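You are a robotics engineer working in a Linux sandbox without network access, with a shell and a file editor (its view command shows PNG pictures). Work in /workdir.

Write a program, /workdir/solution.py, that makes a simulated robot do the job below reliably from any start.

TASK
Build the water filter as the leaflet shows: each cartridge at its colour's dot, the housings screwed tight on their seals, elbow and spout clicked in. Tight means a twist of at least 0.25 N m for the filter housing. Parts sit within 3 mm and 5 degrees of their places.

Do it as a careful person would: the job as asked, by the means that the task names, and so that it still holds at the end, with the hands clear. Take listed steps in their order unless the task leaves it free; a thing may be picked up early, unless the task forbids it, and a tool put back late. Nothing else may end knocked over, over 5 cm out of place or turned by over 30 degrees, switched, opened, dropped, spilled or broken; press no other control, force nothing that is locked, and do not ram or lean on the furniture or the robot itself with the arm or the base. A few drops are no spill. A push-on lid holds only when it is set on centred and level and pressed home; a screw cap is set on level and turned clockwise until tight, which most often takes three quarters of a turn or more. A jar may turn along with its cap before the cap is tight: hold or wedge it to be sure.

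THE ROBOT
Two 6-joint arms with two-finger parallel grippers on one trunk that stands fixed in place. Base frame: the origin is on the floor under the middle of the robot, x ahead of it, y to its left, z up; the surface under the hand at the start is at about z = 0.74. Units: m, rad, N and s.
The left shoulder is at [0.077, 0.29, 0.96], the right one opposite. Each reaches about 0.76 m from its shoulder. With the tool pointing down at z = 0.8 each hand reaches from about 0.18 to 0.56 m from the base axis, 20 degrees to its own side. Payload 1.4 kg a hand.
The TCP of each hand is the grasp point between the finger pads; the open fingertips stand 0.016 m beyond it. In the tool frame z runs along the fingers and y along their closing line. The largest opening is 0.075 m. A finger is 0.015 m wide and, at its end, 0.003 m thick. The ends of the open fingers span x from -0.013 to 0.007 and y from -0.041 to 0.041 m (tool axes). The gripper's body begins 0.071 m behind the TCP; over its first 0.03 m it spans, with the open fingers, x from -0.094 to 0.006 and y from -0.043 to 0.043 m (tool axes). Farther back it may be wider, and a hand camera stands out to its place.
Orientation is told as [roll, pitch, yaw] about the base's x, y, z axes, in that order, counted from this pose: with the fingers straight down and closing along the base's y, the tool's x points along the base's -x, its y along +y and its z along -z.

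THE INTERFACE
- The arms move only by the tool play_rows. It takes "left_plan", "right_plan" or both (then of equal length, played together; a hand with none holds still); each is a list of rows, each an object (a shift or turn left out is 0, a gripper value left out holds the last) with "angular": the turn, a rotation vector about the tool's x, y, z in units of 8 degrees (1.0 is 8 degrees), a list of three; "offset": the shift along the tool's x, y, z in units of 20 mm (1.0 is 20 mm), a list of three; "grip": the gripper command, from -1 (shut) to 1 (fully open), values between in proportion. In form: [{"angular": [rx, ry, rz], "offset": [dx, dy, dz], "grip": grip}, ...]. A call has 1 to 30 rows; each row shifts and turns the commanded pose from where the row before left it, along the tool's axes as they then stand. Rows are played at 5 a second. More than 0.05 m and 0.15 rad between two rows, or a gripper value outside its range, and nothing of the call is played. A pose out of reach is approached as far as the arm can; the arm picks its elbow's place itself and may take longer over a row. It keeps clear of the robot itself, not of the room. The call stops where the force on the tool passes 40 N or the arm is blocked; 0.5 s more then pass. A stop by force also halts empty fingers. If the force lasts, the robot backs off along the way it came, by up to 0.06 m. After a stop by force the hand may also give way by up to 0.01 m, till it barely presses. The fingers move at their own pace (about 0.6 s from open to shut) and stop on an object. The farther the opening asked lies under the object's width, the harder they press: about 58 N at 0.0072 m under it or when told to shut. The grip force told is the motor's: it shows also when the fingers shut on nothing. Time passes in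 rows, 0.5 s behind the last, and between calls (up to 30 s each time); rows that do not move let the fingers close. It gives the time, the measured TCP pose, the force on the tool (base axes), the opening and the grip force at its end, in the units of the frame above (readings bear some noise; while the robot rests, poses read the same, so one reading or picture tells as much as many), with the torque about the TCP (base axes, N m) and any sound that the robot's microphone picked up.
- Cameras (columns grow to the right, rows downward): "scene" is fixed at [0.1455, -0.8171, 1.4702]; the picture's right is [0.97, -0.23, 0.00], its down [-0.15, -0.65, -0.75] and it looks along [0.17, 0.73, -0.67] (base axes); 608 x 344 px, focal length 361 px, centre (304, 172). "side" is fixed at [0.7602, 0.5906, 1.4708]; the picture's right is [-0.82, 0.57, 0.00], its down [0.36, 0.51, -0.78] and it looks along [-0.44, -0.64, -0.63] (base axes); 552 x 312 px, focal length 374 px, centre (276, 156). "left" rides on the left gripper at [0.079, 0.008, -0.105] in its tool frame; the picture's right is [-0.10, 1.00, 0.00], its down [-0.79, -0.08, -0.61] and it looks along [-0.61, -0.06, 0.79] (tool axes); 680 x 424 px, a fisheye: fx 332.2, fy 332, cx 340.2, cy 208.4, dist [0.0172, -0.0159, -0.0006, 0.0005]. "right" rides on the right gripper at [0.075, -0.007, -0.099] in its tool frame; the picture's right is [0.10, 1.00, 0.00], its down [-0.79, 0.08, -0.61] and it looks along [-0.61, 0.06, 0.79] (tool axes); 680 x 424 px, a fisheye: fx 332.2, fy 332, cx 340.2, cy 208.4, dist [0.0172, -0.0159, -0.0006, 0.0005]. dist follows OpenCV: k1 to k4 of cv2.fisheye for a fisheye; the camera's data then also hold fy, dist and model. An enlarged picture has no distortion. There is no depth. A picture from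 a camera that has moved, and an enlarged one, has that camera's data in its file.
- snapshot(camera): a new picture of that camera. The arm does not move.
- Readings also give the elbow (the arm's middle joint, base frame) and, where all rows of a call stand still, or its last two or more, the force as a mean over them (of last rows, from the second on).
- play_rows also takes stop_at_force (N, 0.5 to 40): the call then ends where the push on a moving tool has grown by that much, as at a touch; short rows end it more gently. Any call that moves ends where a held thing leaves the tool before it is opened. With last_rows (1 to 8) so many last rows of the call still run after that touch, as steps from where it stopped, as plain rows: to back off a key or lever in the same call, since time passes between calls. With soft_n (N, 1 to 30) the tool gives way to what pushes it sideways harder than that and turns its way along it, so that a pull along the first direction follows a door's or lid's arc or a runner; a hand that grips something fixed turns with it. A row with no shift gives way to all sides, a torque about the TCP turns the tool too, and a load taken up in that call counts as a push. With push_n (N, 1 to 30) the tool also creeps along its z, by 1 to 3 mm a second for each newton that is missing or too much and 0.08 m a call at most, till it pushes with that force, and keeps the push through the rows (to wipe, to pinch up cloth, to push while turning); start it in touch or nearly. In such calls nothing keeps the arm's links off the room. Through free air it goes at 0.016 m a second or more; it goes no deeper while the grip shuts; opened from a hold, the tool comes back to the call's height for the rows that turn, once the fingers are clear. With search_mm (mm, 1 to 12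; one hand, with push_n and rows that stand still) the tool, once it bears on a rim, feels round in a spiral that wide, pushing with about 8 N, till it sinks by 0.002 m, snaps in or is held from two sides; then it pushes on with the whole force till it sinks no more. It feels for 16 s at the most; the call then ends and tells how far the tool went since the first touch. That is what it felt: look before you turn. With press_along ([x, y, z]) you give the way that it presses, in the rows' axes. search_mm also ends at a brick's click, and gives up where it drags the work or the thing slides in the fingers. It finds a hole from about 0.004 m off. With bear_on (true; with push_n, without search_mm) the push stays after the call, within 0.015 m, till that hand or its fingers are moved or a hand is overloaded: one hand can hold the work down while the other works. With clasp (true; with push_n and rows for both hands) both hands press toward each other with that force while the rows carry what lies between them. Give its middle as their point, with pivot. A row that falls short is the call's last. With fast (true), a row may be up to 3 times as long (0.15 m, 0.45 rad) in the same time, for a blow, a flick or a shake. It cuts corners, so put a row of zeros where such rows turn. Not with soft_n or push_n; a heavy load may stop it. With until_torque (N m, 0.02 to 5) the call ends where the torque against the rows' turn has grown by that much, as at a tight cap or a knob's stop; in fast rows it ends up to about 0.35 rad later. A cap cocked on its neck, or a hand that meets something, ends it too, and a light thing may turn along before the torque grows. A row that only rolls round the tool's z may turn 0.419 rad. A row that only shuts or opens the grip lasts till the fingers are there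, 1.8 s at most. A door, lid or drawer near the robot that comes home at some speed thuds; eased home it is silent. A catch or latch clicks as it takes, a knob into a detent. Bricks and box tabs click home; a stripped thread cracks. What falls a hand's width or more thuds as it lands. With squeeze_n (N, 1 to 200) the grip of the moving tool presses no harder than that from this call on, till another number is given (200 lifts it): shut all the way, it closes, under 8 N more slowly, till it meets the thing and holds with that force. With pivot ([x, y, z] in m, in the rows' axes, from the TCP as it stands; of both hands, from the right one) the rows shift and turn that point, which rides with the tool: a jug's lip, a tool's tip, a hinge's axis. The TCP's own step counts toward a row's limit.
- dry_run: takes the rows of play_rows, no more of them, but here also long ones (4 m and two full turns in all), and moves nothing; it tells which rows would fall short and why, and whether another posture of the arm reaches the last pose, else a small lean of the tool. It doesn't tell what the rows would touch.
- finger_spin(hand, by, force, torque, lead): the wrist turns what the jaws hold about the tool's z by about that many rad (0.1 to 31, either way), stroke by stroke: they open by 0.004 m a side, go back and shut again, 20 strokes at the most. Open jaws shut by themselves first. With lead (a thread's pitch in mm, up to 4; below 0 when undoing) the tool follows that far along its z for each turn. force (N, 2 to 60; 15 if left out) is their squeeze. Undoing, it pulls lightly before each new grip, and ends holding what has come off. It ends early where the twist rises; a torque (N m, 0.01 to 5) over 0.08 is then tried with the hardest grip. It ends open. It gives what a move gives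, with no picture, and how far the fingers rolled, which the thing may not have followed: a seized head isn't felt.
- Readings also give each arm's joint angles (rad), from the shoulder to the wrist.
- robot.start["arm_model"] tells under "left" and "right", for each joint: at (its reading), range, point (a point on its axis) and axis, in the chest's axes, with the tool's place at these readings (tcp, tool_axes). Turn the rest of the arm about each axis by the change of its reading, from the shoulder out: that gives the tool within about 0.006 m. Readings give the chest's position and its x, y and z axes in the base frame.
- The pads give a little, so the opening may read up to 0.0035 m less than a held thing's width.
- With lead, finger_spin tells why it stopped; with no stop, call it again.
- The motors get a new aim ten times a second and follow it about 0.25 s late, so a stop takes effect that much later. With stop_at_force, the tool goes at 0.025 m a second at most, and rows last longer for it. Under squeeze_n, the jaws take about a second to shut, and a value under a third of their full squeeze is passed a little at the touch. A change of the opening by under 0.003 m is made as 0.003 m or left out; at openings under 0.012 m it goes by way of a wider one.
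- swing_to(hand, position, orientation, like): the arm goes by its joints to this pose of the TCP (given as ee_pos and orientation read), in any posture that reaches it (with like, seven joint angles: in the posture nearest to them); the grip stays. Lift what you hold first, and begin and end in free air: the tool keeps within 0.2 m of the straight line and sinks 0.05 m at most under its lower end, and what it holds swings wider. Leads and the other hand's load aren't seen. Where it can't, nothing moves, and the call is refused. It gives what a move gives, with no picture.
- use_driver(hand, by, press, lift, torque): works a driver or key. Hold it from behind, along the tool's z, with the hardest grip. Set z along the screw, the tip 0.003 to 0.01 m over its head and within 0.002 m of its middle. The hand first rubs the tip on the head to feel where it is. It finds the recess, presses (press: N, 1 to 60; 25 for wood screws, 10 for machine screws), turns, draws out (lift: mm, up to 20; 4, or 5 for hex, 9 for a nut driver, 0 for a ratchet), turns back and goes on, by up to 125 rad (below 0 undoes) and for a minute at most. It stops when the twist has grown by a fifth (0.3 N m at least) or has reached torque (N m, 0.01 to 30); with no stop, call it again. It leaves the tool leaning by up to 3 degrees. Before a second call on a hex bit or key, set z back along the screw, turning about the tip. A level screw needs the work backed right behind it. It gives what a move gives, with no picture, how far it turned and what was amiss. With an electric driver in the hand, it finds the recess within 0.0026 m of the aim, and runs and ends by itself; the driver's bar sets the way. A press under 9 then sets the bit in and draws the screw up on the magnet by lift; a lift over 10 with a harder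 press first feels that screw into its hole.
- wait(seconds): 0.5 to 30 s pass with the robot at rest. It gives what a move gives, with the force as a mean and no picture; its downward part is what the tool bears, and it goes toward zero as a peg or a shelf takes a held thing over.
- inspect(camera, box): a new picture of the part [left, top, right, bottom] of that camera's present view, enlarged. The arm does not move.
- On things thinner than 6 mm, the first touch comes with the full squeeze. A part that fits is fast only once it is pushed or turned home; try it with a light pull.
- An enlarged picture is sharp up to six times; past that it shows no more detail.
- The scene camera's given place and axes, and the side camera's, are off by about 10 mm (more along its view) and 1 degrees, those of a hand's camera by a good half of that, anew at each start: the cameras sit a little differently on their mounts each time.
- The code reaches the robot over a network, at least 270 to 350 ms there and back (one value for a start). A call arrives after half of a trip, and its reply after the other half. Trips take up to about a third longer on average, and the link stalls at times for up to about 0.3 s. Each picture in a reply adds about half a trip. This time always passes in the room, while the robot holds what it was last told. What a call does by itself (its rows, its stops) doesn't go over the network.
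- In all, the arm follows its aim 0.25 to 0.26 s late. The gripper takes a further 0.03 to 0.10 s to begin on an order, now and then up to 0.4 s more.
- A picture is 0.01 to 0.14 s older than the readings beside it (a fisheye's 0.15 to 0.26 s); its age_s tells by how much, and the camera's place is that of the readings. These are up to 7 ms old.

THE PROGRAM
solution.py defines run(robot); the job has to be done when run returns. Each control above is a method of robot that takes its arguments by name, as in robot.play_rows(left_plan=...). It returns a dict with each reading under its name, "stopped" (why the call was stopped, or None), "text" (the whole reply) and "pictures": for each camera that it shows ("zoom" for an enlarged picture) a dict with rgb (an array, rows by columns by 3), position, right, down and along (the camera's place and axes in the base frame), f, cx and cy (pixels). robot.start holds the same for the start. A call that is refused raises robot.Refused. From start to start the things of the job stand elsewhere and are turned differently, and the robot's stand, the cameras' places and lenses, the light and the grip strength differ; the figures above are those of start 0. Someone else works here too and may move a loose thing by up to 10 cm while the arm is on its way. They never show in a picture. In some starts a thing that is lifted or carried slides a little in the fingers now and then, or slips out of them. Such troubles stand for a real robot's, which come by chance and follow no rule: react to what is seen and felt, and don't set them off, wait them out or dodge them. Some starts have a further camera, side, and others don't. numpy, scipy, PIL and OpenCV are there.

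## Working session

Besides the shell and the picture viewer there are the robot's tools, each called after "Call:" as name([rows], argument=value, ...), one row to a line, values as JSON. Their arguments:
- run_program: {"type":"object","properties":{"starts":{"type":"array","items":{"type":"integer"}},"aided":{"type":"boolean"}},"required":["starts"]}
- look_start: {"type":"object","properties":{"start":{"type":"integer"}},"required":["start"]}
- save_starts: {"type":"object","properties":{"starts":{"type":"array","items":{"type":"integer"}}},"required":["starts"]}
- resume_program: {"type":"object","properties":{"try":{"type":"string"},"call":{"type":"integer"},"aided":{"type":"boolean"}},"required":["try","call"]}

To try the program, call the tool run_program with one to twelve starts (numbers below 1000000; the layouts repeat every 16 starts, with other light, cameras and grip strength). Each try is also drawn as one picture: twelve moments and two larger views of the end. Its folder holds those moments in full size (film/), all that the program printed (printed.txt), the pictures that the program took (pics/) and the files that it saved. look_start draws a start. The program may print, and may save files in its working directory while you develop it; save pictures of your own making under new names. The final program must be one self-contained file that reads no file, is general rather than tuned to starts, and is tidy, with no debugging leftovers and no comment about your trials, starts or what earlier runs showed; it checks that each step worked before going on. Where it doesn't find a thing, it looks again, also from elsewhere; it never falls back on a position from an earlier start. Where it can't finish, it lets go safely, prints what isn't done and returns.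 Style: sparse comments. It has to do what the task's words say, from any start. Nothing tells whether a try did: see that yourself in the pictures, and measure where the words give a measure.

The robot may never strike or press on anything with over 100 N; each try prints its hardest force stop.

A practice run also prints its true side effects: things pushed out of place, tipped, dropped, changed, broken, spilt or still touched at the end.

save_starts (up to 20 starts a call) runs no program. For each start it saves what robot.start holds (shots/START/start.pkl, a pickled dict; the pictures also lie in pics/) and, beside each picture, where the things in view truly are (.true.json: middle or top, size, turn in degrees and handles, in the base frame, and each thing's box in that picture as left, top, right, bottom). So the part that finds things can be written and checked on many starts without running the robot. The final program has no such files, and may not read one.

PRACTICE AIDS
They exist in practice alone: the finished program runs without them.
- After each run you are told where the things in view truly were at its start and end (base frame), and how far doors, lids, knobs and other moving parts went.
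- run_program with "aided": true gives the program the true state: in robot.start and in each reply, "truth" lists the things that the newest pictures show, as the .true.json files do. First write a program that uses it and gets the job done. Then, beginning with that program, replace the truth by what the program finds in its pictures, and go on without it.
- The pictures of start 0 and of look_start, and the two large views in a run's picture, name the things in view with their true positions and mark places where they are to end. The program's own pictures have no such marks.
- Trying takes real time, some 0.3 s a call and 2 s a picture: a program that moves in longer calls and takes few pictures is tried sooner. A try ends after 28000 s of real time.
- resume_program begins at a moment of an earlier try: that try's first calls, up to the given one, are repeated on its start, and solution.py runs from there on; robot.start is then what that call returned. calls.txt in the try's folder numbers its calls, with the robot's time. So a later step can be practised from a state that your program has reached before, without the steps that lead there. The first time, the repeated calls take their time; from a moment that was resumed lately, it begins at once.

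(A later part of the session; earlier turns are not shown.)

View /workdir/tmp/m.png

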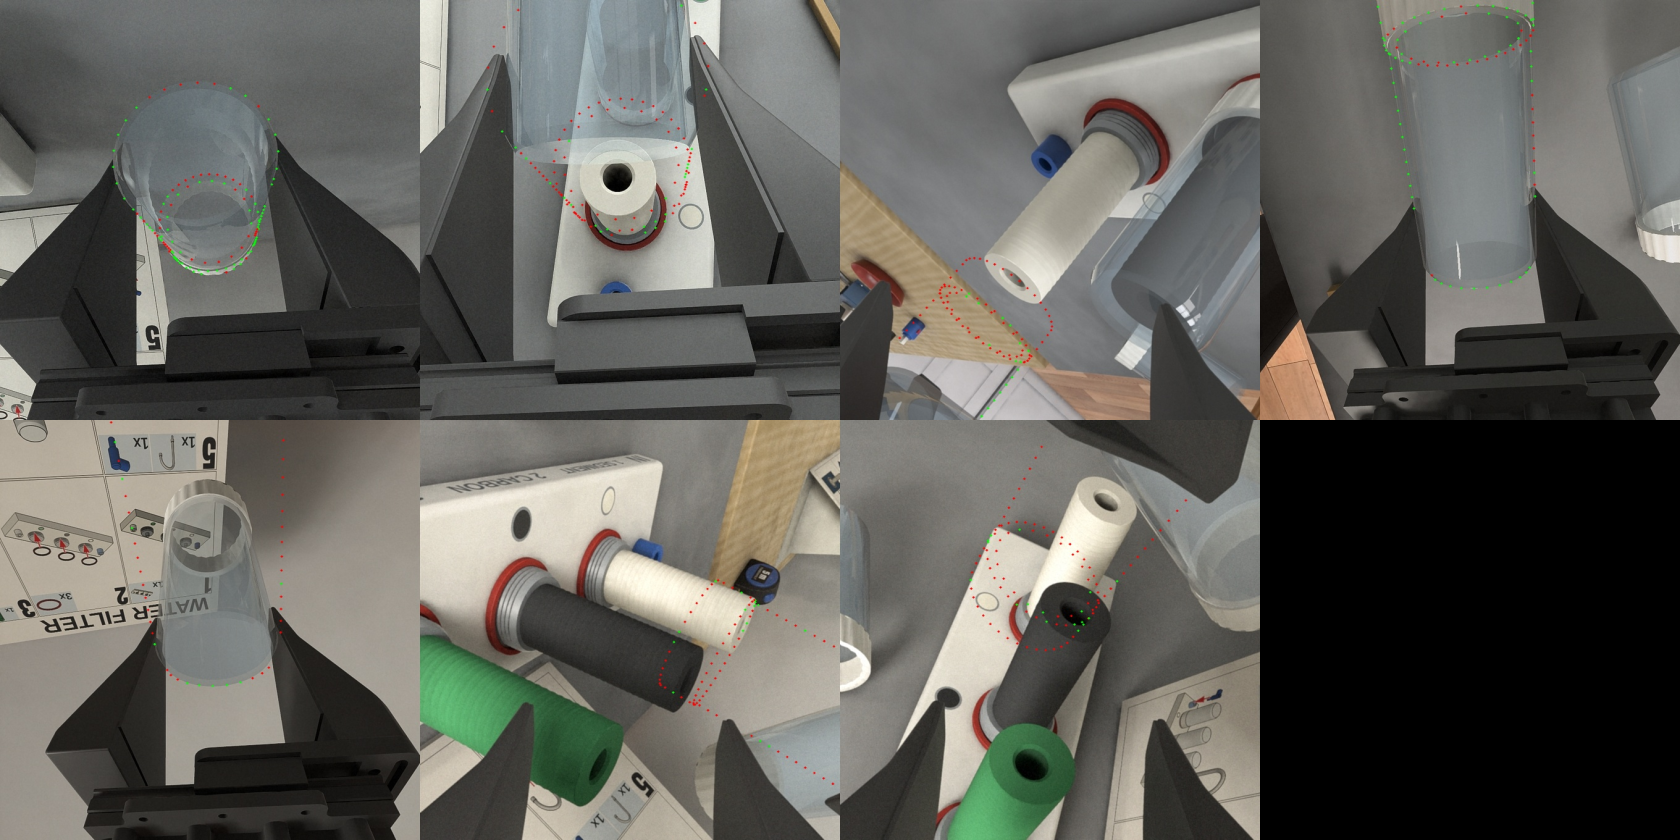

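```bash
cd /workdir && ls && wc -l src/*.py && cat mk.sh final.py
```

```text
__pycache__
exp1.py
exp10.py
exp11.py
exp12.py
exp2.py
exp3.py
exp4.py
exp5.py
exp6.py
exp7.py
exp8.py
exp9.py
final.py
mk.sh
pics
runs
shots
solution.py
src
start0
tmp
   189 src/a_core.py
    79 src/b_cam.py
   281 src/c_edge.py
    98 src/d_shapes.py
    58 src/dev0.py
    85 src/dev1.py
   272 src/e_arm.py
   305 src/e_parts.py
   150 src/f_rig.py
    88 src/g_cal.py
   213 src/g_map.py
   173 src/h_job.py
   278 src/i_see.py
   182 src/j_plan.py
   205 src/k_hands.py
   330 src/l_job.py
    11 src/m_run.py
  2997 total
#!/bin/sh
# mk.sh [-c checkpoint.pkl] extra files
cd /workdir
if [ "$1" = "-c" ]; then python -c "import base64,sys;print('STATE=',base64.b64encode(open(sys.argv[1],'rb').read()))" $2 > tmp/state.py; shift; shift; S=tmp/state.py; fi
cat src/[a-z]_*.py $S "$@" > solution.py && python -m py_compile solution.py
"""Builds solution.py without the development lines."""
import glob, re, py_compile
head = open('/workdir/src/HEAD.txt').read()
text = ''.join(open(f).read() for f in sorted(glob.glob('/workdir/src/[a-z]_*.py')))
lines = [l for l in text.split('\n') if not re.match(r'\s+(note\(|drawfit\(|save\(self\))', l)]
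open('/workdir/solution.py', 'w').write(head + '\n'.join(lines))
py_compile.compile('/workdir/solution.py', doraise=True)
```

```bash
cd /workdir && cat src/i_see.py
```

```text
# ---------------------------------------------------------------- keeping track of the things

SEEN_HELD = 0.4
NOTCH = np.radians(10)
TURNS = spin(NOTCH * np.arange(36))
SLIDES = nudge(np.array([[far * np.cos(a), 0, far * np.sin(a), 0, turn, 0] for turn in (0, -0.18, 0.18)
                         for far, n in ((0, 1), (0.008, 6), (0.016, 10)) for a in np.arange(n) * 2 * np.pi / n]))


class Watch(Cell):
    """Knows where the things of the job are."""

    def __init__(self, robot):
        super().__init__(robot)
        self.base, self.leaflet, self.rest = Base('base'), Leaflet('leaflet'), Rest('wooden rest')
        self.seals = [Seal('seal') for _ in SEATS]
        self.cartridges = [Cartridge('cartridge') for _ in SEATS]
        self.housings = [Housing('housing') for _ in SEATS]
        self.elbow, self.spout = Elbow('elbow'), Spout('spout')
        self.things = [self.base, self.leaflet, *self.cartridges, *self.seals, self.elbow, *self.housings,
                       self.spout, self.rest]
        self.dots = None

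    def missing(self):
        return [t for t in self.things if t.T is None]

    def survey(self):
        views = self.scan(WORK_AREA, 16)
        self.base.T = self.calibrate(views)
        views = self.search(views)
        dots = apply(self.base.T, SEATS * [1, 0, 0] + [0, DOT_Y, PLATE[2]])
        self.dots = colour_names([colour_at(views, dot + ball_ring(0, 0.004, 0, 5)[:, :3]) for dot in dots])
        shades = [colour_at(views, apply(c.T, ball_ring(0.085, 0.0135, 0, 8)[:, :3])) for c in self.cartridges]
        for cartridge, shade in zip(self.cartridges, colour_names(shades)):
            cartridge.name, cartridge.shade = f'{shade} cartridge', shade

    def search(self, views):
        """Looks in these pictures, and then in more, till every thing is found; gives them all."""
        chart = Chart(views)
        for more in (10, 10, 10, 0):
            for kind in dict.fromkeys(type(t) for t in self.missing()):
                self.seek(chart, [t for t in self.missing() if type(t) is kind])
                self.unseen = UNSEEN if self.leaflet.T is None else UNSEEN[:1]
            if not self.missing():
                self.unseen = []
                self.level_seals(chart.views)
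                return chart.views
            note('missing', [t.name for t in self.missing()])
            chart.add(self.scan(WORK_AREA, more))
        raise Trouble('not found: ' + ', '.join(t.name for t in self.missing()))

    def seek(self, chart, wanted):
        kind = wanted[0]
        others = lambda: [t for t in self.things if t.T is not None and not self.holder(t)
                          and {type(t), type(kind)} != {Seal, Rest}]
        free = ~footprint(others(), 0.008) & (chart.X[:, None] > 0.16) & (np.abs(chart.Y) < 0.66)
        if kind is self.leaflet:
            free &= chart.X[:, None] > self.base.T[0, 3]
        doubtful, find = [], locate_near if isinstance(kind, Housing) else locate

        def accept(T):
            thing = wanted.pop(0)
            thing.T = T
            free[footprint([thing], 0.012)] = False

        for score, guess in chart.guesses(kind, free):
            share, T = locate(kind, chart.views, guess)
            if 0.3 < share <= kind.sure:
                share, T = find(kind, chart.views, T)
            if share > kind.sure and not self.overlaps(kind, T, others()):
                note('found', kind.name, round(share, 2), T[:3, 3])
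                accept(T)
            else:
                doubtful.append((score * share, share, T))
            if not wanted:
                return
        for _, share, T in sorted(doubtful, key=lambda d: -d[0])[:2 + len(wanted)]:
            if wanted and share > 0.3 and not self.overlaps(kind, T, others()):
                share, T = find(kind, self.close_looks(kind, T, 2), T) if isinstance(kind, Part) else (1, T)
                note('close', kind.name, round(share, 2), T[:3, 3])
                if share > kind.sure - 0.15:
                    accept(T)

    def level_seals(self, views):
        """Sets the height of the loose seals by what they lie on."""
        for seal in self.seals:
            x, y, z = apply(inv(self.rest.T), seal.T[:3, 3])
            step = Rest.HIGH * (abs(x) < 0.13 and abs(y) < 0.022) - z
            if abs(step) > 0.001 and not seal.mounted and not self.holder(seal):
                seal.T = locate(seal, views, raised(seal.T, step))[1]

    def overlaps(self, thing, T, others):
        inner = [(T @ solid.T)[:3, 3] for solid in thing.solids] + [apply(T, thing.middle)]
        return any(solid.moved(t.T).distance(np.array(inner)).min() < -0.001 for t in others for solid in t.solids)

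    def holder(self, thing):
        return next((arm for arm in self.arms if arm.held is thing), None)

    def in_sight(self, arm, cameras, points, skip=()):
        """For each camera pose, the share of the points that nothing hides."""
        eyes = cameras[:, :3, 3]
        block_gripper(arm.lens, inv(arm.mount), arm.width)
        p = apply(inv(cameras), points)
        shown = arm.lens.clear(arm.lens.pixel(p), lengths(p))
        arm.lens.blocked[:] = 9
        rays = points[:, None] + unit(eyes[:, None] - points)[:, :, None] * np.arange(0.012, 0.17, 0.012)[:, None]
        other = self.other(arm)
        places, radii = other.balls(other.q, load=np.zeros((0, 4)))
        rays = rays.reshape(-1, *rays.shape[2:])
        zero = np.zeros(rays.shape[1])
        known = [solid for solid in self.solids(skip) if solid not in self.unseen]
        free = np.minimum(solid_gaps(rays, zero, known), ball_gaps(rays, zero, places, radii + 0.002)) > 0
        return (shown & free.reshape(shown.shape)).mean(1)

    def good_view(self, arm, points, skip, unlike=(), near=0.17, far=0.36, low=0.3, alone=False, berth=0.02):
        """The worth and joint angles of a look at these points, from a side unlike those given."""
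        middle = points.mean(0)
        q, cameras = self.viewpoints(self.space(arm, alone=alone, berth=berth), middle, near, far, low, 200)
        if not len(q):
            return 0.0, None
        way = cameras[:, :3, 3] - middle
        worth = self.in_sight(arm, cameras, points, skip) ** 2 * (near / lengths(way)) ** 0.5
        for side in unlike:
            worth *= lengths(np.cross(unit(way), unit(side))) ** 2
        worth *= 1 - 0.15 * np.minimum(joint_length(q - arm.q), 1)
        return worth.max(), q[worth.argmax()]

    def look_from(self, arm, points, skip, views, size):
        """An enlarged picture of these points from another side than those pictures, if there is such a side."""
        at = points.mean(0)
        unlike, near = [view.T[:3, 3] - at for view in views], max(0.17, 1.5 * size)
        for far, low, berth in ((0.36, 0.3, 0.02), (0.55, 0.15, 0.01), (0.55, 0.15, 0.01)):
            worth, q = self.good_view(arm, points, skip, unlike, near, far, low, berth=berth)
            if worth > 0.05:
                with suppress(NoWay, Short):
                    self.go(arm, q, make_way=False)
                    return [self.look(arm, at, size)]
        return []

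    def close_looks(self, thing, T, count):
        """Enlarged pictures of what lies at T, from several sides."""
        points, views = thing.spots(T), []
        for _ in range(count):
            unlike = [view.T[:3, 3] - points.mean(0) for view in views]
            options = [(*self.good_view(arm, points, [thing], unlike, low=0.6, alone=True), arm)
                       for arm in self.arms if not arm.held]
            worth, q, arm = max(options, key=lambda option: option[0])
            if worth > 0:
                views += self.visit([(arm, q)], apply(T, thing.middle), thing.reach + 0.025)
        return views

    def look_over(self, lost):
        """Looks round where a thing was last known to be, and finds it and whatever else has moved there again."""
        last = apply(lost.T, lost.middle)
        distance = lengths((WORK_AREA - last)[:, :2])
        self.park_both()
        self.unseen = UNSEEN[:1]
        views = self.scan(WORK_AREA[distance < distance.min() + 0.2], 8)
        if lost is self.base:
            found = find_base(views)
            self.move_base(self.base.T if found is None else found)
        for thing in self.things[2:]:
            if thing.T is None or self.holder(thing) or thing.fast or thing.mounted and thing is not lost:
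                continue
            if thing is lost or sum(shown_points(view, thing.T, thing.outline) > 20 for view in views) > 2:
                share, T = locate(thing, views, thing.T, 0.003)
                note('look over', thing.name, round(share, 2), twist(inv(thing.T) @ T) * 1e3)
                if share < thing.sure - 0.1:
                    thing.T, thing.mounted = None, False
                elif not thing.mounted:
                    thing.T = T
        self.search(views)

    def move_base(self, T):
        for thing in self.things:
            if thing.mounted:
                thing.T = T @ inv(self.base.T) @ thing.T
        self.base.T = T

    def near(self, point, but=None):
        return [t for t in self.things if t not in (self.base, but) and t.T is not None and norm(t.T[:3, 3] - point) < 0.3]

    def camera_errors(self, views, at, doubt=1.0):
        """A fit without terms: x[:6] is free for a part, x[6:9] moves the base, and six more each picture's camera."""
        base = np.array([0.0015, 0.0015, 0.005]) * doubt
        fit = Fit([], np.r_[[1e-6] * 6, base, np.tile([0.0012] * 3 + [0.004] * 3, len(views))])
        fit.error = lambda x, k: shift(at) @ nudge(x[6 * k + 9:6 * k + 15]) @ shift(-at)
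        fit.views, fit.base = views, self.base.T
        return fit

    def register(self, views, at, doubt=1.0):
        """Such a fit of the base in these pictures."""
        fit, outline = self.camera_errors(views, at, doubt), behind(self.base.outline, self.base.T, self.near(at))
        fit.terms = [(view, outline, lambda x, k=k, view=view: inv(fit.error(x, k) @ view.T) @ fit.base @ flat_move(x[6:9]))
                     for k, view in enumerate(views)]
        if doubt > 1:
            fit.search(20).search(10)
        return fit.search(5).refine((3, 2))

    def adopt(self, fit):
        """Takes over what such a fit says of the base and of the arms."""
        self.move_base(fit.base @ flat_move(fit.x[6:9]))
        for k, view in enumerate(fit.views):
            view.T = fit.error(fit.x, k) @ view.T
        for arm, k in {view.arm: k for k, view in enumerate(fit.views)}.items():
            arm.trim = arm.trim + np.nan_to_num(arm.chain.ik(fit.error(fit.x, k) @ arm.T) - arm.q)

    def sight_base(self, views, at):
        """Such a fit, tried more widely where the base is not where it was."""
        fit = self.register(views, at)
        if fit.share < 0.55:
            wide = self.register(views, at, 6)
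            fit = wide if wide.share > fit.share + 0.05 else fit
        note('base', round(fit.share, 2), fit.count, fit.x[6:] * 1e3)
        if fit.share < 0.4:
            drawfit(fit, 'lostbase')
            raise Lost(self.base)
        return fit

    def gauge(self, arm, views, at=None):
        """Finds how a part sits in the hand, whose own picture is the first; with at, also against the base there.

        Gives the share of the part's outline that was seen.
        """
        part, tool = arm.held, arm.T
        part.T = tool @ inv(arm.grasp)
        known = self.camera_errors(views, tool[:3, 3]) if at is None else self.sight_base(views, at)
        spread = np.array([0.002, 0.0008, 0.002, 0.015, 0.04, 0.015])
        if not part.round:
            spread[3:] = np.maximum(spread[3:], 0.05 * np.abs(arm.grasp[2, :3]))
        outline = behind(part.outline, part.T, self.near(part.T[:3, 3], part) + [self.base])

        def laid(grasp, others=(), reach=8):
            held = lambda x: known.error(x, 0) @ tool @ nudge(x[:6]) @ inv(grasp)
            terms = [(view, outline, lambda x, k=k, view=view: inv(known.error(x, k) @ view.T) @ held(x))
                     for k, view in enumerate(views)]
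            fit = Fit([*terms, *others], np.r_[spread, known.spread[6:]], known.x).close_in(reach)
            fit.terms, fit.grasp = terms, grasp @ inv(nudge(fit.x[:6]))
            return fit.refine([0])

        def bettered(fit):
            for reach in (32, 16) * (not part.round):
                slips = nudge(self.rng.normal(size=(8, 6)) * spread * reach / 20)
                fit = best_fit([fit, *(laid(fit.grasp @ slip, reach=reach) for slip in slips)])
            return fit

        fit = laid(arm.grasp, known.terms)
        if fit.share < 0.75 and not part.round:
            fit = laid(bettered(fit).grasp, known.terms, 4)
        if fit.share < 0.6 or fit.count < 20:
            note('gauge first', round(fit.share, 2), fit.count)
            starts = [*arm.grasp @ SLIDES, *(TURNS @ arm.grasp if not part.round else [])]
            wide = laid(bettered(best_fit(map(laid, starts))).grasp, known.terms)
            fit = wide if wide.worth > fit.worth + 0.06 * fit.count else fit
        note('gauge', part.name, round(fit.share, 2), fit.count, twist(inv(fit.grasp) @ arm.grasp) * 1e3, fit.x[6:15] * 1e3)
        drawfit(fit, 'gauge')
        share = fit.share * min(1, fit.count / 30)
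        if share >= SEEN_HELD:
            known.x, arm.grasp = fit.x, fit.grasp
        self.adopt(known)
        part.T = arm.T @ inv(arm.grasp)
        return share

    def on_base(self, part, views, seat):
        """The share of a part's outline that these registered pictures show, and its pose."""
        def laid(T, reach):
            outline = behind(part.outline, T, self.near(T[:3, 3], part) + [self.base], 0.0003)
            fit = Fit([(view, outline, lambda x, view=view: inv(view.T) @ T @ nudge(x)) for view in views], part.give)
            fit.search(reach).refine((3, 2, 2))
            return fit, T @ nudge(fit.x)

        fits = [laid(laid(T, 8)[1], 4) for T in part.standings(views, seat)]
        fit, T = max(fits, key=lambda each: each[0].worth)
        note('on base', part.name, [round(f.share, 2) for f, _ in fits], fit.count, twist(inv(self.base.T) @ T) * 1e3)
        drawfit(fit, 'onbase')
        return fit.share, T
```

```bash
cd /workdir && cat src/k_hands.py
```

```text
# ---------------------------------------------------------------- taking, passing and setting down

def single(grasp, width):
    return Holds(np.r_[grasp.ravel(), width, 0])


class Hands(Planner):
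    """Moves the parts."""

    def bring(self, part):
        """Takes a part and passes it on till it is held so that it can go to its seat.

        Gives the hand, and the pose on the base at which the part is to be let go.
        """
        ends, at = self.ends(part, part.seat), self.base.T @ raised(part.seat, part.hover)
        if not self.holder(part):
            self.pick(part, *self.best_pick(part, ends))
        for _ in range(4):
            arm = self.holder(part)
            hold = single(arm.grasp, arm.span)
            cost, poses = self.stances(arm, part, at, hold.moved(part.lean), part.rise, slack=0.003)
            if np.isfinite(cost[0]):
                return arm, inv(self.base.T) @ poses[0]
            self.hand_over(arm, part, *self.best_meeting(arm, part, hold, ends))
        raise Trouble(f'no good hold of the {part.name} was reached')

    def pick(self, part, arm, grasp, width):
        self.preset(arm, opening(part, width))
        self.go(arm, arm.chain.ik(backed(part.T @ grasp)))
        view = self.look(arm, apply(part.T, part.middle), part.reach + 0.02)
        share, T = locate(part, [view], part.T, 0.003)
        note('pick', part.name, arm.name, round(share, 2), (apply(T, part.middle) - apply(part.T, part.middle)) * 1e3)
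        if share < part.sure - 0.15:
            raise Lost(part)
        part.T = T
        self.seize(arm, part, grasp, width)
        self.line(arm, raised(arm.T, 0.03))
        self.check_hold(arm)

    def seize(self, arm, part, grasp, width):
        tool = part.T @ grasp
        way = tool[:3, 2]
        self.line(arm, backed(tool, 0.028))
        self.settle(arm, backed(tool, 0.028), way, 0.0015, tries=2)
        self.line(arm, tool, 0.007)
        self.settle(arm, tool, way, tries=3)
        off = twist(inv(tool) @ arm.T)
        self.grip(arm, 0, part.squeeze)
        note('seize', off * 1e3, arm.width, width)
        if not -0.0045 < arm.width - width < 0.002 + 0.002 * part.mounted:
            self.let_go(arm, opening(part, width))
            raise Lost(part)
        arm.held, arm.span, arm.grasp = part, width, grasp @ nudge(off * [1, 0, 1, 0, 1, 0])

    def check_hold(self, arm):
        """Sees how the part sits in the hand; where its own camera can't tell, the other one helps."""
        views = [self.look_at_held(arm)]
        if self.gauge(arm, views) < 0.5:
            self.confirm(arm, views + self.second_look(arm, views))

    def confirm(self, arm, views, at=None):
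        if self.gauge(arm, views, at) < SEEN_HELD:
            raise Trouble(f'the {arm.held.name} is not seen in the fingers')

    def second_look(self, arm, views):
        """The other hand's picture of the held part."""
        part = arm.held
        return self.look_from(self.other(arm), part.spots(arm.T @ inv(arm.grasp)), [], views, part.reach + 0.035)

    def look_at_held(self, arm):
        """A picture by this hand of the part that it, or else the other hand, holds."""
        holder = arm if arm.held else self.other(arm)
        return self.look(arm, apply(holder.T @ inv(holder.grasp), holder.held.middle), holder.held.reach + 0.02)

    def ease(self, arm):
        """Ends a push."""
        if np.any(arm.torque):
            arm.sense = np.zeros(6)
            self.follow(arm, arm.q, False)

    def let_go(self, arm, width):
        self.ease(arm)
        tool, arm.held = arm.T, None
        self.grip(arm, width)
        for distance in (BACK, BACK / 2):
            if arm.chain.margin(arm.chain.ik(backed(tool, distance))) > 0.02:
                with suppress(Short):
                    self.line(arm, backed(tool, distance), 0.01)
                return

    def put_down(self, arm):
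        part, (T, height) = arm.held, self.best_rest(arm)
        self.go(arm, arm.chain.ik(raised(T, height + 0.04) @ arm.grasp))
        self.line(arm, raised(T, height) @ arm.grasp, 0.005, free=False)
        part.T = T
        self.let_go(arm, opening(part, arm.span))

    def hand_over(self, giver, part, tool, turn, grasp, width):
        taker = self.other(giver)
        note('hand over', part.name, giver.name)
        self.park(taker)
        self.grip(taker, opening(part, width))
        self.go(giver, giver.chain.ik(tool))
        self.check_hold(giver)
        self.go(taker, taker.chain.ik(backed(part.T @ turn @ grasp)), make_way=False)
        self.confirm(giver, [self.look_at_held(giver), self.look_at_held(taker)])
        self.seize(taker, part, turn @ grasp, width)
        taker.grasp = inv(turn) @ taker.grasp
        self.let_go(giver, opening(part, giver.span))
        self.check_hold(taker)

    def take_aim(self, arm, part):
        """Corrects the pose of a mounted part by what this hand's camera shows."""
        view = self.look(arm, apply(part.T, part.middle), part.reach + 0.02)
        middle = shift(apply(part.T, part.middle))
        before, after = inv(view.T) @ middle, inv(middle) @ part.T
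        outline = behind(part.outline, part.T, self.near(part.T[:3, 3], part))
        fit = Fit([(view, outline, lambda x: before @ nudge(x) @ after)], [0.0015] * 3 + [0.012] * 3)
        fit.search(10).search(5).refine((3, 2, 2))
        note('aim', round(fit.share, 2), fit.count, fit.x * 1e3)
        drawfit(fit, 'aim')
        if fit.share > 0.4:
            part.T = middle @ nudge(fit.x) @ after

    def both_look(self, arm, places, size):
        """Enlarged pictures of the held part and these places; the other hand takes those that this one can't."""
        points = np.vstack([place + ball_ring(0, arm.held.foot, 0, 6)[:, :3] for place in places])
        sees = self.in_sight(arm, (arm.T @ arm.mount)[None], points, [])[0] > 0.4
        views = [self.look(arm, points.mean(0), size) if sees else self.look_at_held(arm)]
        for _ in range(2 - sees):
            views += self.look_from(self.other(arm), points, [], views[1 - sees:], size)
        return views

    def line_up(self, arm, seat, *heights):
        """Brings the held part down over its seat (on the base), and looks at both at each of these heights."""
        part, goal = arm.held, lambda height: raised(self.base.T @ seat @ arm.grasp, height)
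        self.go(arm, arm.chain.ik(goal(part.rise)))
        for height in heights:
            for _ in range(3):
                self.line(arm, goal(height))
                places = (self.base.T @ seat)[:3, 3] + np.outer([0.012, height + 0.005], EZ)
                self.confirm(arm, self.both_look(arm, places, 0.065 + 0.35 * height), places.mean(0))
                self.make_room(arm, np.array([goal(each) for each in np.linspace(0, height, 4)]))
                distance, angle = gap(part.T, raised(self.base.T @ seat, height))
                if distance < 0.006 and angle < 0.06:
                    break
            if height != heights[-1]:
                self.line(arm, goal(height))

    def lower(self, arm, seat, height, force, left):
        """Lines the held part's lower end up at this height over its seat, and lets it sink till little is left."""
        tool, end = self.base.T @ seat @ arm.grasp, inv(arm.grasp)[:3, 3]
        self.settle(arm, raised(tool, height), -EZ, 0.0009, end)
        height = self.sink(arm, tool, end, force)
        note('left', round(height * 1e3, 1))
        if height > left:
            raise Trouble(f'the {arm.held.name} did not go down on its seat')

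    def measure(self, arm, part):
        """How a mounted part truly stands to its seat, as pictures from two sides or more show it."""
        size, other = part.reach + 0.035, self.other(arm)
        foot = apply(self.base.T @ part.seat, ball_ring(0.008, part.foot + 0.008, 0, 6)[:, :3])
        points = np.vstack([foot, part.spots(self.base.T @ part.seat)])
        sees = self.in_sight(arm, (arm.T @ arm.mount)[None], points, [part])[0] > 0.6
        views = [self.look(arm, points.mean(0), size)] if sees else []
        for count in (2, 3):
            for each in (other, arm, other):
                if len(views) < count:
                    views += self.look_from(each, points, [part], views[-1:], size)
            self.adopt(self.sight_base(views, points.mean(0)))
            seat = self.base.T @ part.seat
            share, T = self.on_base(part, views, seat)
            if share > 0.48:
                break
        else:
            for turn in [] if part.round else (-3, -2, -1, 1, 2, 3):
                share, T = max((share, T), self.on_base(part, views, seat @ spin(turn)), key=lambda found: found[0])
        if share < 0.35 and not part.fast:
            raise Lost(part)
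        return inv(seat) @ T if share >= 0.35 else np.eye(4)

    def bear(self, arm, tools, point, force, way=-EZ, **options):
        """Goes through these poses of the tool, pushing a point of it down as hard as given."""
        q = arm.chain.ik(tools)
        torque = np.array([force * way @ arm.chain.jacobian(each, at)[:3] for each, at in zip(q, apply(tools, point))])
        torque[0] = (torque[0] + arm.torque) / 2
        return self.follow(arm, q, False, torque, **options)

    def sink(self, arm, tool, point, most=4.0, step=0.005):
        """Lowers a point of the tool to where this pose has it, pushing where it is held up; gives the height left."""
        force, goal = 0.0, apply(tool, point)
        height = lambda: apply(arm.T, point)[2] - goal[2]
        for _ in range(60):
            before = height()
            self.bear(arm, blend(arm.T, raised(tool, max(before - step, min(before, 0) - 0.002)), [0.5, 1]), point, force)
            note('sink', force, (apply(arm.T, point) - goal) * 1e3, arm.force)
            if before - height() > 0.001 and height() > -0.006:
                force = 0.0 if height() > 0.004 else force
            elif force >= most:
                break
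            else:
                force = min(force + 2.5, most)
        return height()
```

```bash
cd /workdir && cat src/l_job.py src/m_run.py
```

```text
# ---------------------------------------------------------------- the job

THREAD_TURN, TWIST, SCREWED_DOWN = 4 * np.pi, 0.6, 0.034
TIP_CORNERS = np.stack(grid([0.006, -0.005], [-0.002, 0.002], [0.0154]), 1)


def leaning_tools():
    """Orientations of a hand that points about downward."""
    azimuth, lean, roll = (np.radians(a) for a in grid(range(0, 360, 30), range(5, 56, 10), range(0, 360, 15)))
    return pose(rot(lean[:, None] * turned(EX, EZ, azimuth))) @ spin(roll) @ pose(DOWN)


class Job(Hands):
    """Builds the filter. Seats are poses in the base's frame."""

    def build(self):
        self.persist(self.survey)
        places = SEATS[[1, 0, 2]]
        self.fit_alike(self.seals, shift(places + EZ * PLATE[2]), self.fit_seal)
        for place, dot in zip(places, np.take(self.dots, [1, 0, 2])):
            cartridge = next(each for each in self.cartridges if each.shade == dot)
            cartridge.seat = shift(place + EZ * BOSS_TOP)
            self.persist(self.fit_cartridge, cartridge)
        self.fit_alike(self.housings, shift(places + EZ * SCREWED_DOWN), self.fit_housing)
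        for part in (self.elbow, self.spout):
            self.heard = ''
            self.persist(self.plug_in, part)

    def fit_alike(self, parts, seats, step):
        for left in range(sum(not part.done for part in parts), 0, -1):
            part = self.choose([each for each in parts if not each.done], seats[-left:])
            part.seat = seats[-left]
            self.persist(step, part)

    def persist(self, step, *parts):
        """Does a step, going on from where things stand each time that it goes wrong."""
        trouble = None
        for self.failures in range(7):
            try:
                if trouble:
                    self.recover(trouble)
                step(*parts)
                break
            except (Trouble, ValueError) as error:
                trouble = error
                note('TROUBLE', step.__name__, repr(error), '' if isinstance(error, Trouble) else traceback.format_exc())
        else:
            raise trouble
        self.failures = 0
        for part in parts:
            part.done = True
            note('DONE', part.name, true_of(self, part.name.split()[0]))
        save(self)

    def recover(self, trouble):
        self.get_clear()
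        for arm in self.arms:
            if arm.held and self.failures % 3 == 0:
                part = arm.held
                self.put_down(arm)
                trouble = Lost(part)
        if isinstance(trouble, Lost) and not self.holder(trouble.thing):
            self.call('wait', seconds=3)
            self.look_over(trouble.thing)
        elif self.unseen and self.base.T is not None:
            self.search(self.scan(WORK_AREA, 10))

    def get_clear(self):
        """Ends any push, and takes the hands out of narrow places."""
        for arm in self.arms:
            with suppress(Trouble):
                self.ease(arm)
                if arm.held:
                    part = arm.held
                    off = (inv(self.base.T @ raised(part.seat, part.hover)) @ arm.T @ inv(arm.grasp))[:3, 3]
                    if norm(off[:2]) < 0.03 and off[2] < part.rise:
                        self.line(arm, raised(arm.T, part.rise - off[2]), 0.008)
                elif Space(arm, self.solids()[len(self.unseen):]).clearance(arm.q, -0.5)[0] < 0.01:
                    self.let_go(arm, min(arm.width + 0.015, OPEN))

    def stand_back(self):
        self.get_clear()
        for arm in self.arms:
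            with suppress(Trouble, ValueError):
                if arm.held:
                    self.put_down(arm)
            with suppress(Trouble, ValueError):
                self.go(arm, self.parked(arm))

    def fit_seal(self, seal):
        arm = self.nearest_arm(seal) if seal.mounted else self.loop_seal(seal)
        for _ in range(7):
            ring = apply(self.measure(arm, seal), ball_ring(seal.HIGH, seal.HELD[0], 0, 72)[:, :3])
            out, height = lengths(ring[:, :2]), ring[:, 2]
            far, top = out.argmax(), height.argmax()
            if out[far] > 0.045:
                raise Lost(seal)
            if out[far] > 0.0295 and height[top] > 0.014:
                low, start = max(height[far] - 0.006, 0.0005), out[far] + 0.009
                stroke = [(start, low + 0.005), (start, low), (out[far], low), (seal.OUTER, low)]
                arm = self.poke(seal, ring[far], stroke, arm)
            elif height[top] > seal.HIGH + 0.002:
                r, z = min(out[top], 0.0265), height[top]
                stroke = [(r, max(z, 0.016) + 0.005), (r, z), (r, z - 0.003), (0.0265, min(z - 0.006, 0.016)), (0.0265, 0.01)]
                arm = self.poke(seal, ring[top], np.maximum(stroke, [0, 0.0075]), arm)
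            else:
                return
        raise Trouble('a seal does not lie flat')

    def nearest_arm(self, part):
        return min(self.arms, key=lambda arm: gap(arm.T, part.T)[0])

    def loop_seal(self, seal):
        """Loops the ring's far side over the boss, draws it up to the wall and drops it."""
        arm, over = self.bring(seal)
        self.line_up(arm, over @ seal.lean, 0.014)

        def tool(out, height):
            """The held side this far from the boss's axis, and this high."""
            return self.base.T @ over @ shift([out, 0, height - over[2, 3]] - seal.HELD) @ seal.lean @ arm.grasp

        self.line(arm, tool(0.022, 0.067))
        self.settle(arm, tool(0.022, 0.0635), -EZ, 0.0008)
        for step in ((0.022, 0.0515), (0.0262, 0.0505)):
            self.line(arm, tool(*step), 0.003, free=False)
            note('lasso', (apply(inv(self.base.T @ over) @ arm.T @ inv(arm.grasp), seal.HELD) + EZ * over[2, 3]) * 1e3)
        arm.held, seal.mounted, seal.T = None, True, self.base.T @ seal.seat
        self.grip(arm, arm.width + 0.006)
        self.line(arm, raised(arm.T, 0.035), 0.008)
        return arm

    def poke(self, seal, toward, stroke, first):
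        """Draws a fingertip along a stroke (radii and heights) on one side of a seal's boss; gives the hand used."""
        spot = lambda out, height: apply(self.base.T @ seal.seat, out * unit(toward * [1, 1, 0]) + height * EZ)
        turns = leaning_tools()
        corners = TIP_CORNERS[apply(turns, TIP_CORNERS)[..., 2].argmin(1)]
        above = [stroke[0][0], 0.05]
        tools = np.array([shift(spot(*each)) @ turns @ shift(-corners) for each in (stroke[1], stroke[-1], above)])
        options = []
        for arm in self.arms:
            q = arm.chain.ik(tools)
            margin = arm.chain.margin(q).min(0)
            room, rub = (np.min([self.space(arm, skip, alone=True, width=0.0).clearance(each) for each in q[:2]], 0)
                         for skip in ([seal, self.base], [seal]))
            cost = 0.6 * np.exp(-np.maximum(margin, 0) / 0.12) - 300 * np.minimum(rub, 0.001) + 0.5 * joint_length(q[2] - arm.q)
            cost = np.where((margin > 0.06) & (room > 0.005), cost + 0.2 * (arm is not first), np.inf)
            options.append((cost.min(), arm, cost.argmin()))
        cost, arm, k = min(options, key=lambda option: option[0])
        note('poke', arm.name, round(cost, 2), np.round(np.array(stroke) * 1e3).tolist(), turns[k][:3, 2])
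        if not np.isfinite(cost):
            raise Trouble('no way was found to press the seal down')
        goal = lambda out, height: shift(spot(out, height)) @ turns[k] @ shift(-corners[k])
        self.preset(arm, 0.0, 10)
        self.go(arm, arm.chain.ik(goal(*above)))
        self.line(arm, goal(above[0], 0.036))
        self.adopt(self.sight_base([self.look(arm, spot(*stroke[-1]), 0.07)], spot(*stroke[-1])))
        self.settle(arm, goal(*stroke[0]), -EZ, 0.0008, corners[k])
        self.follow(arm, arm.chain.ik(np.array([goal(*each) for each in stroke[1:]])), False)
        note('poked', (apply(arm.T, corners[k]) - spot(*stroke[-1])) * 1e3)
        self.line(arm, goal(max(above[0], stroke[-1][0]), above[1]))
        return arm

    def fit_cartridge(self, cartridge):
        arm = self.nearest_arm(cartridge) if cartridge.mounted else self.set_on(cartridge, [0.022], 0.018, 3)
        if self.measure(arm, cartridge)[2, 3] > 0.004:
            raise Trouble(f'the {cartridge.name} is not down on its peg')

    def fit_housing(self, housing):
        if not housing.mounted:
            self.set_on(housing, [housing.rise, 0.016], 0.011, 5)
            housing.wound = 0.0
        arm = self.nearest_arm(housing) if housing.fast else self.screw(housing)
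        if self.measure(arm, housing)[2, 3] > 0.0015:
            housing.fast = False
            raise Trouble('a housing is not screwed down')
        housing.T = self.base.T @ housing.seat

    def set_on(self, part, looks, height, force):
        """Stands a part on its seat; looks: the heights at which it is lined up on the way down."""
        arm, seat = self.bring(part)
        self.line_up(arm, seat, *looks)
        self.lower(arm, seat, height, force, 0.0035)
        part.mounted, part.T = True, self.base.T @ seat
        self.let_go(arm, opening(part, arm.span))
        return arm

    def screw(self, housing):
        """Turns a housing clockwise, stroke by stroke, till it is tight."""
        arm, hold, turns, easiest = self.best_stroke(housing)
        note('stroke', arm.name, hold[:3, 2], np.degrees(turns[[0, -1]]), np.degrees(easiest))
        self.preset(arm, OPEN)
        self.go(self.other(arm), self.parked(self.other(arm)))
        seat = housing.T
        self.go(arm, arm.chain.ik(backed(shift(seat[:3, 3]) @ spin(turns[0]) @ hold)))
        self.take_aim(arm, housing)
        axis, housing.T = shift(np.r_[apply(housing.T, 0.05 * EZ)[:2], seat[2, 3]]), seat
        self.line(arm, axis @ spin(turns[0]) @ hold)
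        turn, stiff, drags = turns[0], False, [0.1, 0.1]
        for _ in range(40):
            self.grip(arm, 0, 45)
            if abs(arm.width - 2 * housing.RADIUS) > 0.004:
                raise Lost(housing)
            before = arm.T
            housing.fast = stiff and self.tighten(arm, axis, np.median(drags))
            stiff = not stiff and self.stroke(arm, axis, turn - turns[-1], THREAD_TURN - housing.wound, drags)
            self.ease(arm)
            turned_by = wrap(angle_about(EZ, arm.T[:3, 1], before[:3, 1]) - 1.5) + 1.5
            housing.wound += turned_by
            note('turned', round(np.degrees(housing.wound)), stiff, np.round(drags[-3:], 2), arm.moment)
            self.grip(arm, OPEN)
            reached, turn = turn - turned_by, easiest if stiff else turns[0]
            back = np.linspace(reached, turn, int(abs(turn - reached) / 0.12) + 2)
            self.follow(arm, arm.chain.ik(axis @ spin(back) @ hold))
            if housing.fast or housing.wound > 2 * THREAD_TURN:
                break
        with suppress(Short):
            self.line(arm, backed(axis @ spin(turn) @ hold))
        if not housing.fast:
            raise Trouble('a housing does not get tight')
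        return arm

    def stroke(self, arm, axis, most, slack, drags):
        """Turns the hand clockwise about an axis, slowly once the slack is used up; tells whether it got stiff.

        drags: the torques met so far, which this adds to.
        """
        grasp, done = inv(axis) @ arm.T, 0.0
        while done < most - 0.05:
            steps = np.arange(1, 8) * (0.1 if done < slack - 0.9 else 0.04)
            steps = done + steps * min(1, (most - done) / steps[-1])
            try:
                self.bear(arm, axis @ spin(-steps) @ grasp, inv(grasp)[:3, 3], 4, until_torque=0.4)
            except Stopped:
                return True
            done, torque = steps[-1], self.twisting(arm, axis)[0]
            if torque > np.median(drags) + 0.35:
                return True
            drags.append(torque)
        return False

    def twisting(self, arm, axis):
        """The clockwise torque that the joints give beyond their friction, and their rates in that turn."""
        rate = (arm.chain.ik(axis @ spin(-0.01) @ inv(axis) @ arm.T) - arm.q) / 0.01
        return rate @ (STIFFNESS * (arm.aim - arm.reading) - arm.torque) - np.abs(rate) @ FRICTION, rate

    def tighten(self, arm, axis, drag):
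        """Twists with a set torque beyond the drag of free turning; tells whether the housing stood up to it."""
        for _ in range(4):
            rate = self.twisting(arm, axis)[1]
            lead = rate * (TWIST + drag) / (rate ** 2 @ STIFFNESS)
            self.follow(arm, arm.q + lead * np.array([[0.5], [1], [1], [1]]), False)
            note('tighten', self.twisting(arm, axis)[0], drag, arm.moment + np.cross(arm.T[:3, 3] - axis[:3, 3], arm.force))
            if self.twisting(arm, axis)[0] > 0.7 * TWIST + drag:
                return True
        return False

    def plug_in(self, part):
        """Stands a stem in its port, turns the part till it points outward, and pushes it home."""
        if not part.mounted or not part.fast and self.askew(part) > 0.45:
            part.mounted = False
            arm, seat = self.bring(part)
            self.grip(arm, 0)
            self.line_up(arm, seat, 0.026)
            self.lower(arm, seat, 0.022, 2.5, 0.006)
            self.leave(arm, part.push > 0)
        for _ in range(3):
            straight = self.askew(part) < 0.04 + 0.005 * self.failures
            if not part.fast:
                save(self)
                self.leave(self.take_again(part), straight)
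            if straight:
                break
        if not part.fast:
            raise Trouble(f'the {part.name} did not snap in')
        if self.askew(part) > np.radians(5):
            print(f'The {part.name} has snapped in, but it does not point straight outward.')

    def askew(self, part):
        return abs(angle_about(EZ, (self.base.T @ part.seat)[:3, 0], part.T[:3, 0]))

    def take_again(self, part):
        """Takes a firm hold of a part that stands in its port, and turns it outward."""
        arm, grasp, width = self.best_push(part)
        self.preset(arm, opening(part, width))
        self.go(arm, arm.chain.ik(backed(part.T @ grasp)))
        self.take_aim(arm, part)
        self.seize(arm, part, grasp, width)
        self.grip(arm, 0)
        if self.askew(part) > 0.02:
            with suppress(Stopped, Short):
                self.line(arm, raised(self.upright_in_port(arm), 0.001) @ arm.grasp, turn=0.04, free=False)
        return arm

    def upright_in_port(self, arm):
        """The held part's pose in its seat, shifted to where its stem is felt to be."""
        seat = self.base.T @ arm.held.seat
        return shift(apply(arm.T @ inv(arm.grasp), 0.01 * EZ) - apply(seat, 0.01 * EZ)) @ seat

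    def leave(self, arm, push):
        """Lets go of a part in its port, with or without a push, and sees how it stands."""
        part = arm.held
        if push:
            with suppress(Trouble):
                self.snap(arm)
        part.mounted, part.fast, part.T = True, 'snap' in self.heard, self.base.T @ part.seat
        self.let_go(arm, opening(part, arm.span))
        off = self.measure(arm, part)
        part.T = self.base.T @ part.seat @ off

    def snap(self, arm):
        """Wobbles a held stem down its hole under a growing push, till it is heard to snap in.

        The wobble goes there and back, which keeps the part's heading. A weak arm pushes a little aslant.
        """
        slant, azimuth = grid([0, 0.1, 0.2, 0.3], np.radians(range(0, 360, 30)))
        ways = slant[:, None] * turned(EX, EZ, azimuth) - EZ
        strength = arm.strength(arm.q, (self.base.T @ arm.held.seat)[:3, 3], ways[:, None])
        most, stem = min(strength.max(), 32), apply(inv(arm.grasp), 0.01 * EZ)
        note('strength', strength[0], most)
        for k, force in enumerate([*np.arange(10, most, 2), most, most, most]):
            if 'snap' in self.heard:
                return
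            way = ways[np.argmin(np.where(strength >= force, slant - 0.001 * strength, np.inf))]
            there = 2 * k + np.linspace(0, 2 * np.pi, 9)
            leans = (0.025, 0.035, 0.02)[k % 3] * turned(EX, EZ, np.r_[there, there[-2::-1]])
            wobble = pose(rot(np.vstack([0 * EZ, 0 * EZ, leans, 0 * EZ])))
            self.bear(arm, raised(self.upright_in_port(arm), -0.001) @ wobble @ arm.grasp, stem, force, way)
            note('snap', round(force, 1), way, twist(inv(self.base.T @ arm.held.seat) @ arm.T @ inv(arm.grasp)) * 1e3, arm.force)


def run(robot):
    job = Job(robot)
    try:
        job.build()
    except Exception as trouble:
        print(f'Stopped: {trouble}.')
    job.stand_back()
    left = [thing.name for thing in job.things if isinstance(thing, Part) and not thing.done]
    print(f'Not fitted: {", ".join(left)}.' if left else 'All parts are fitted.')
```

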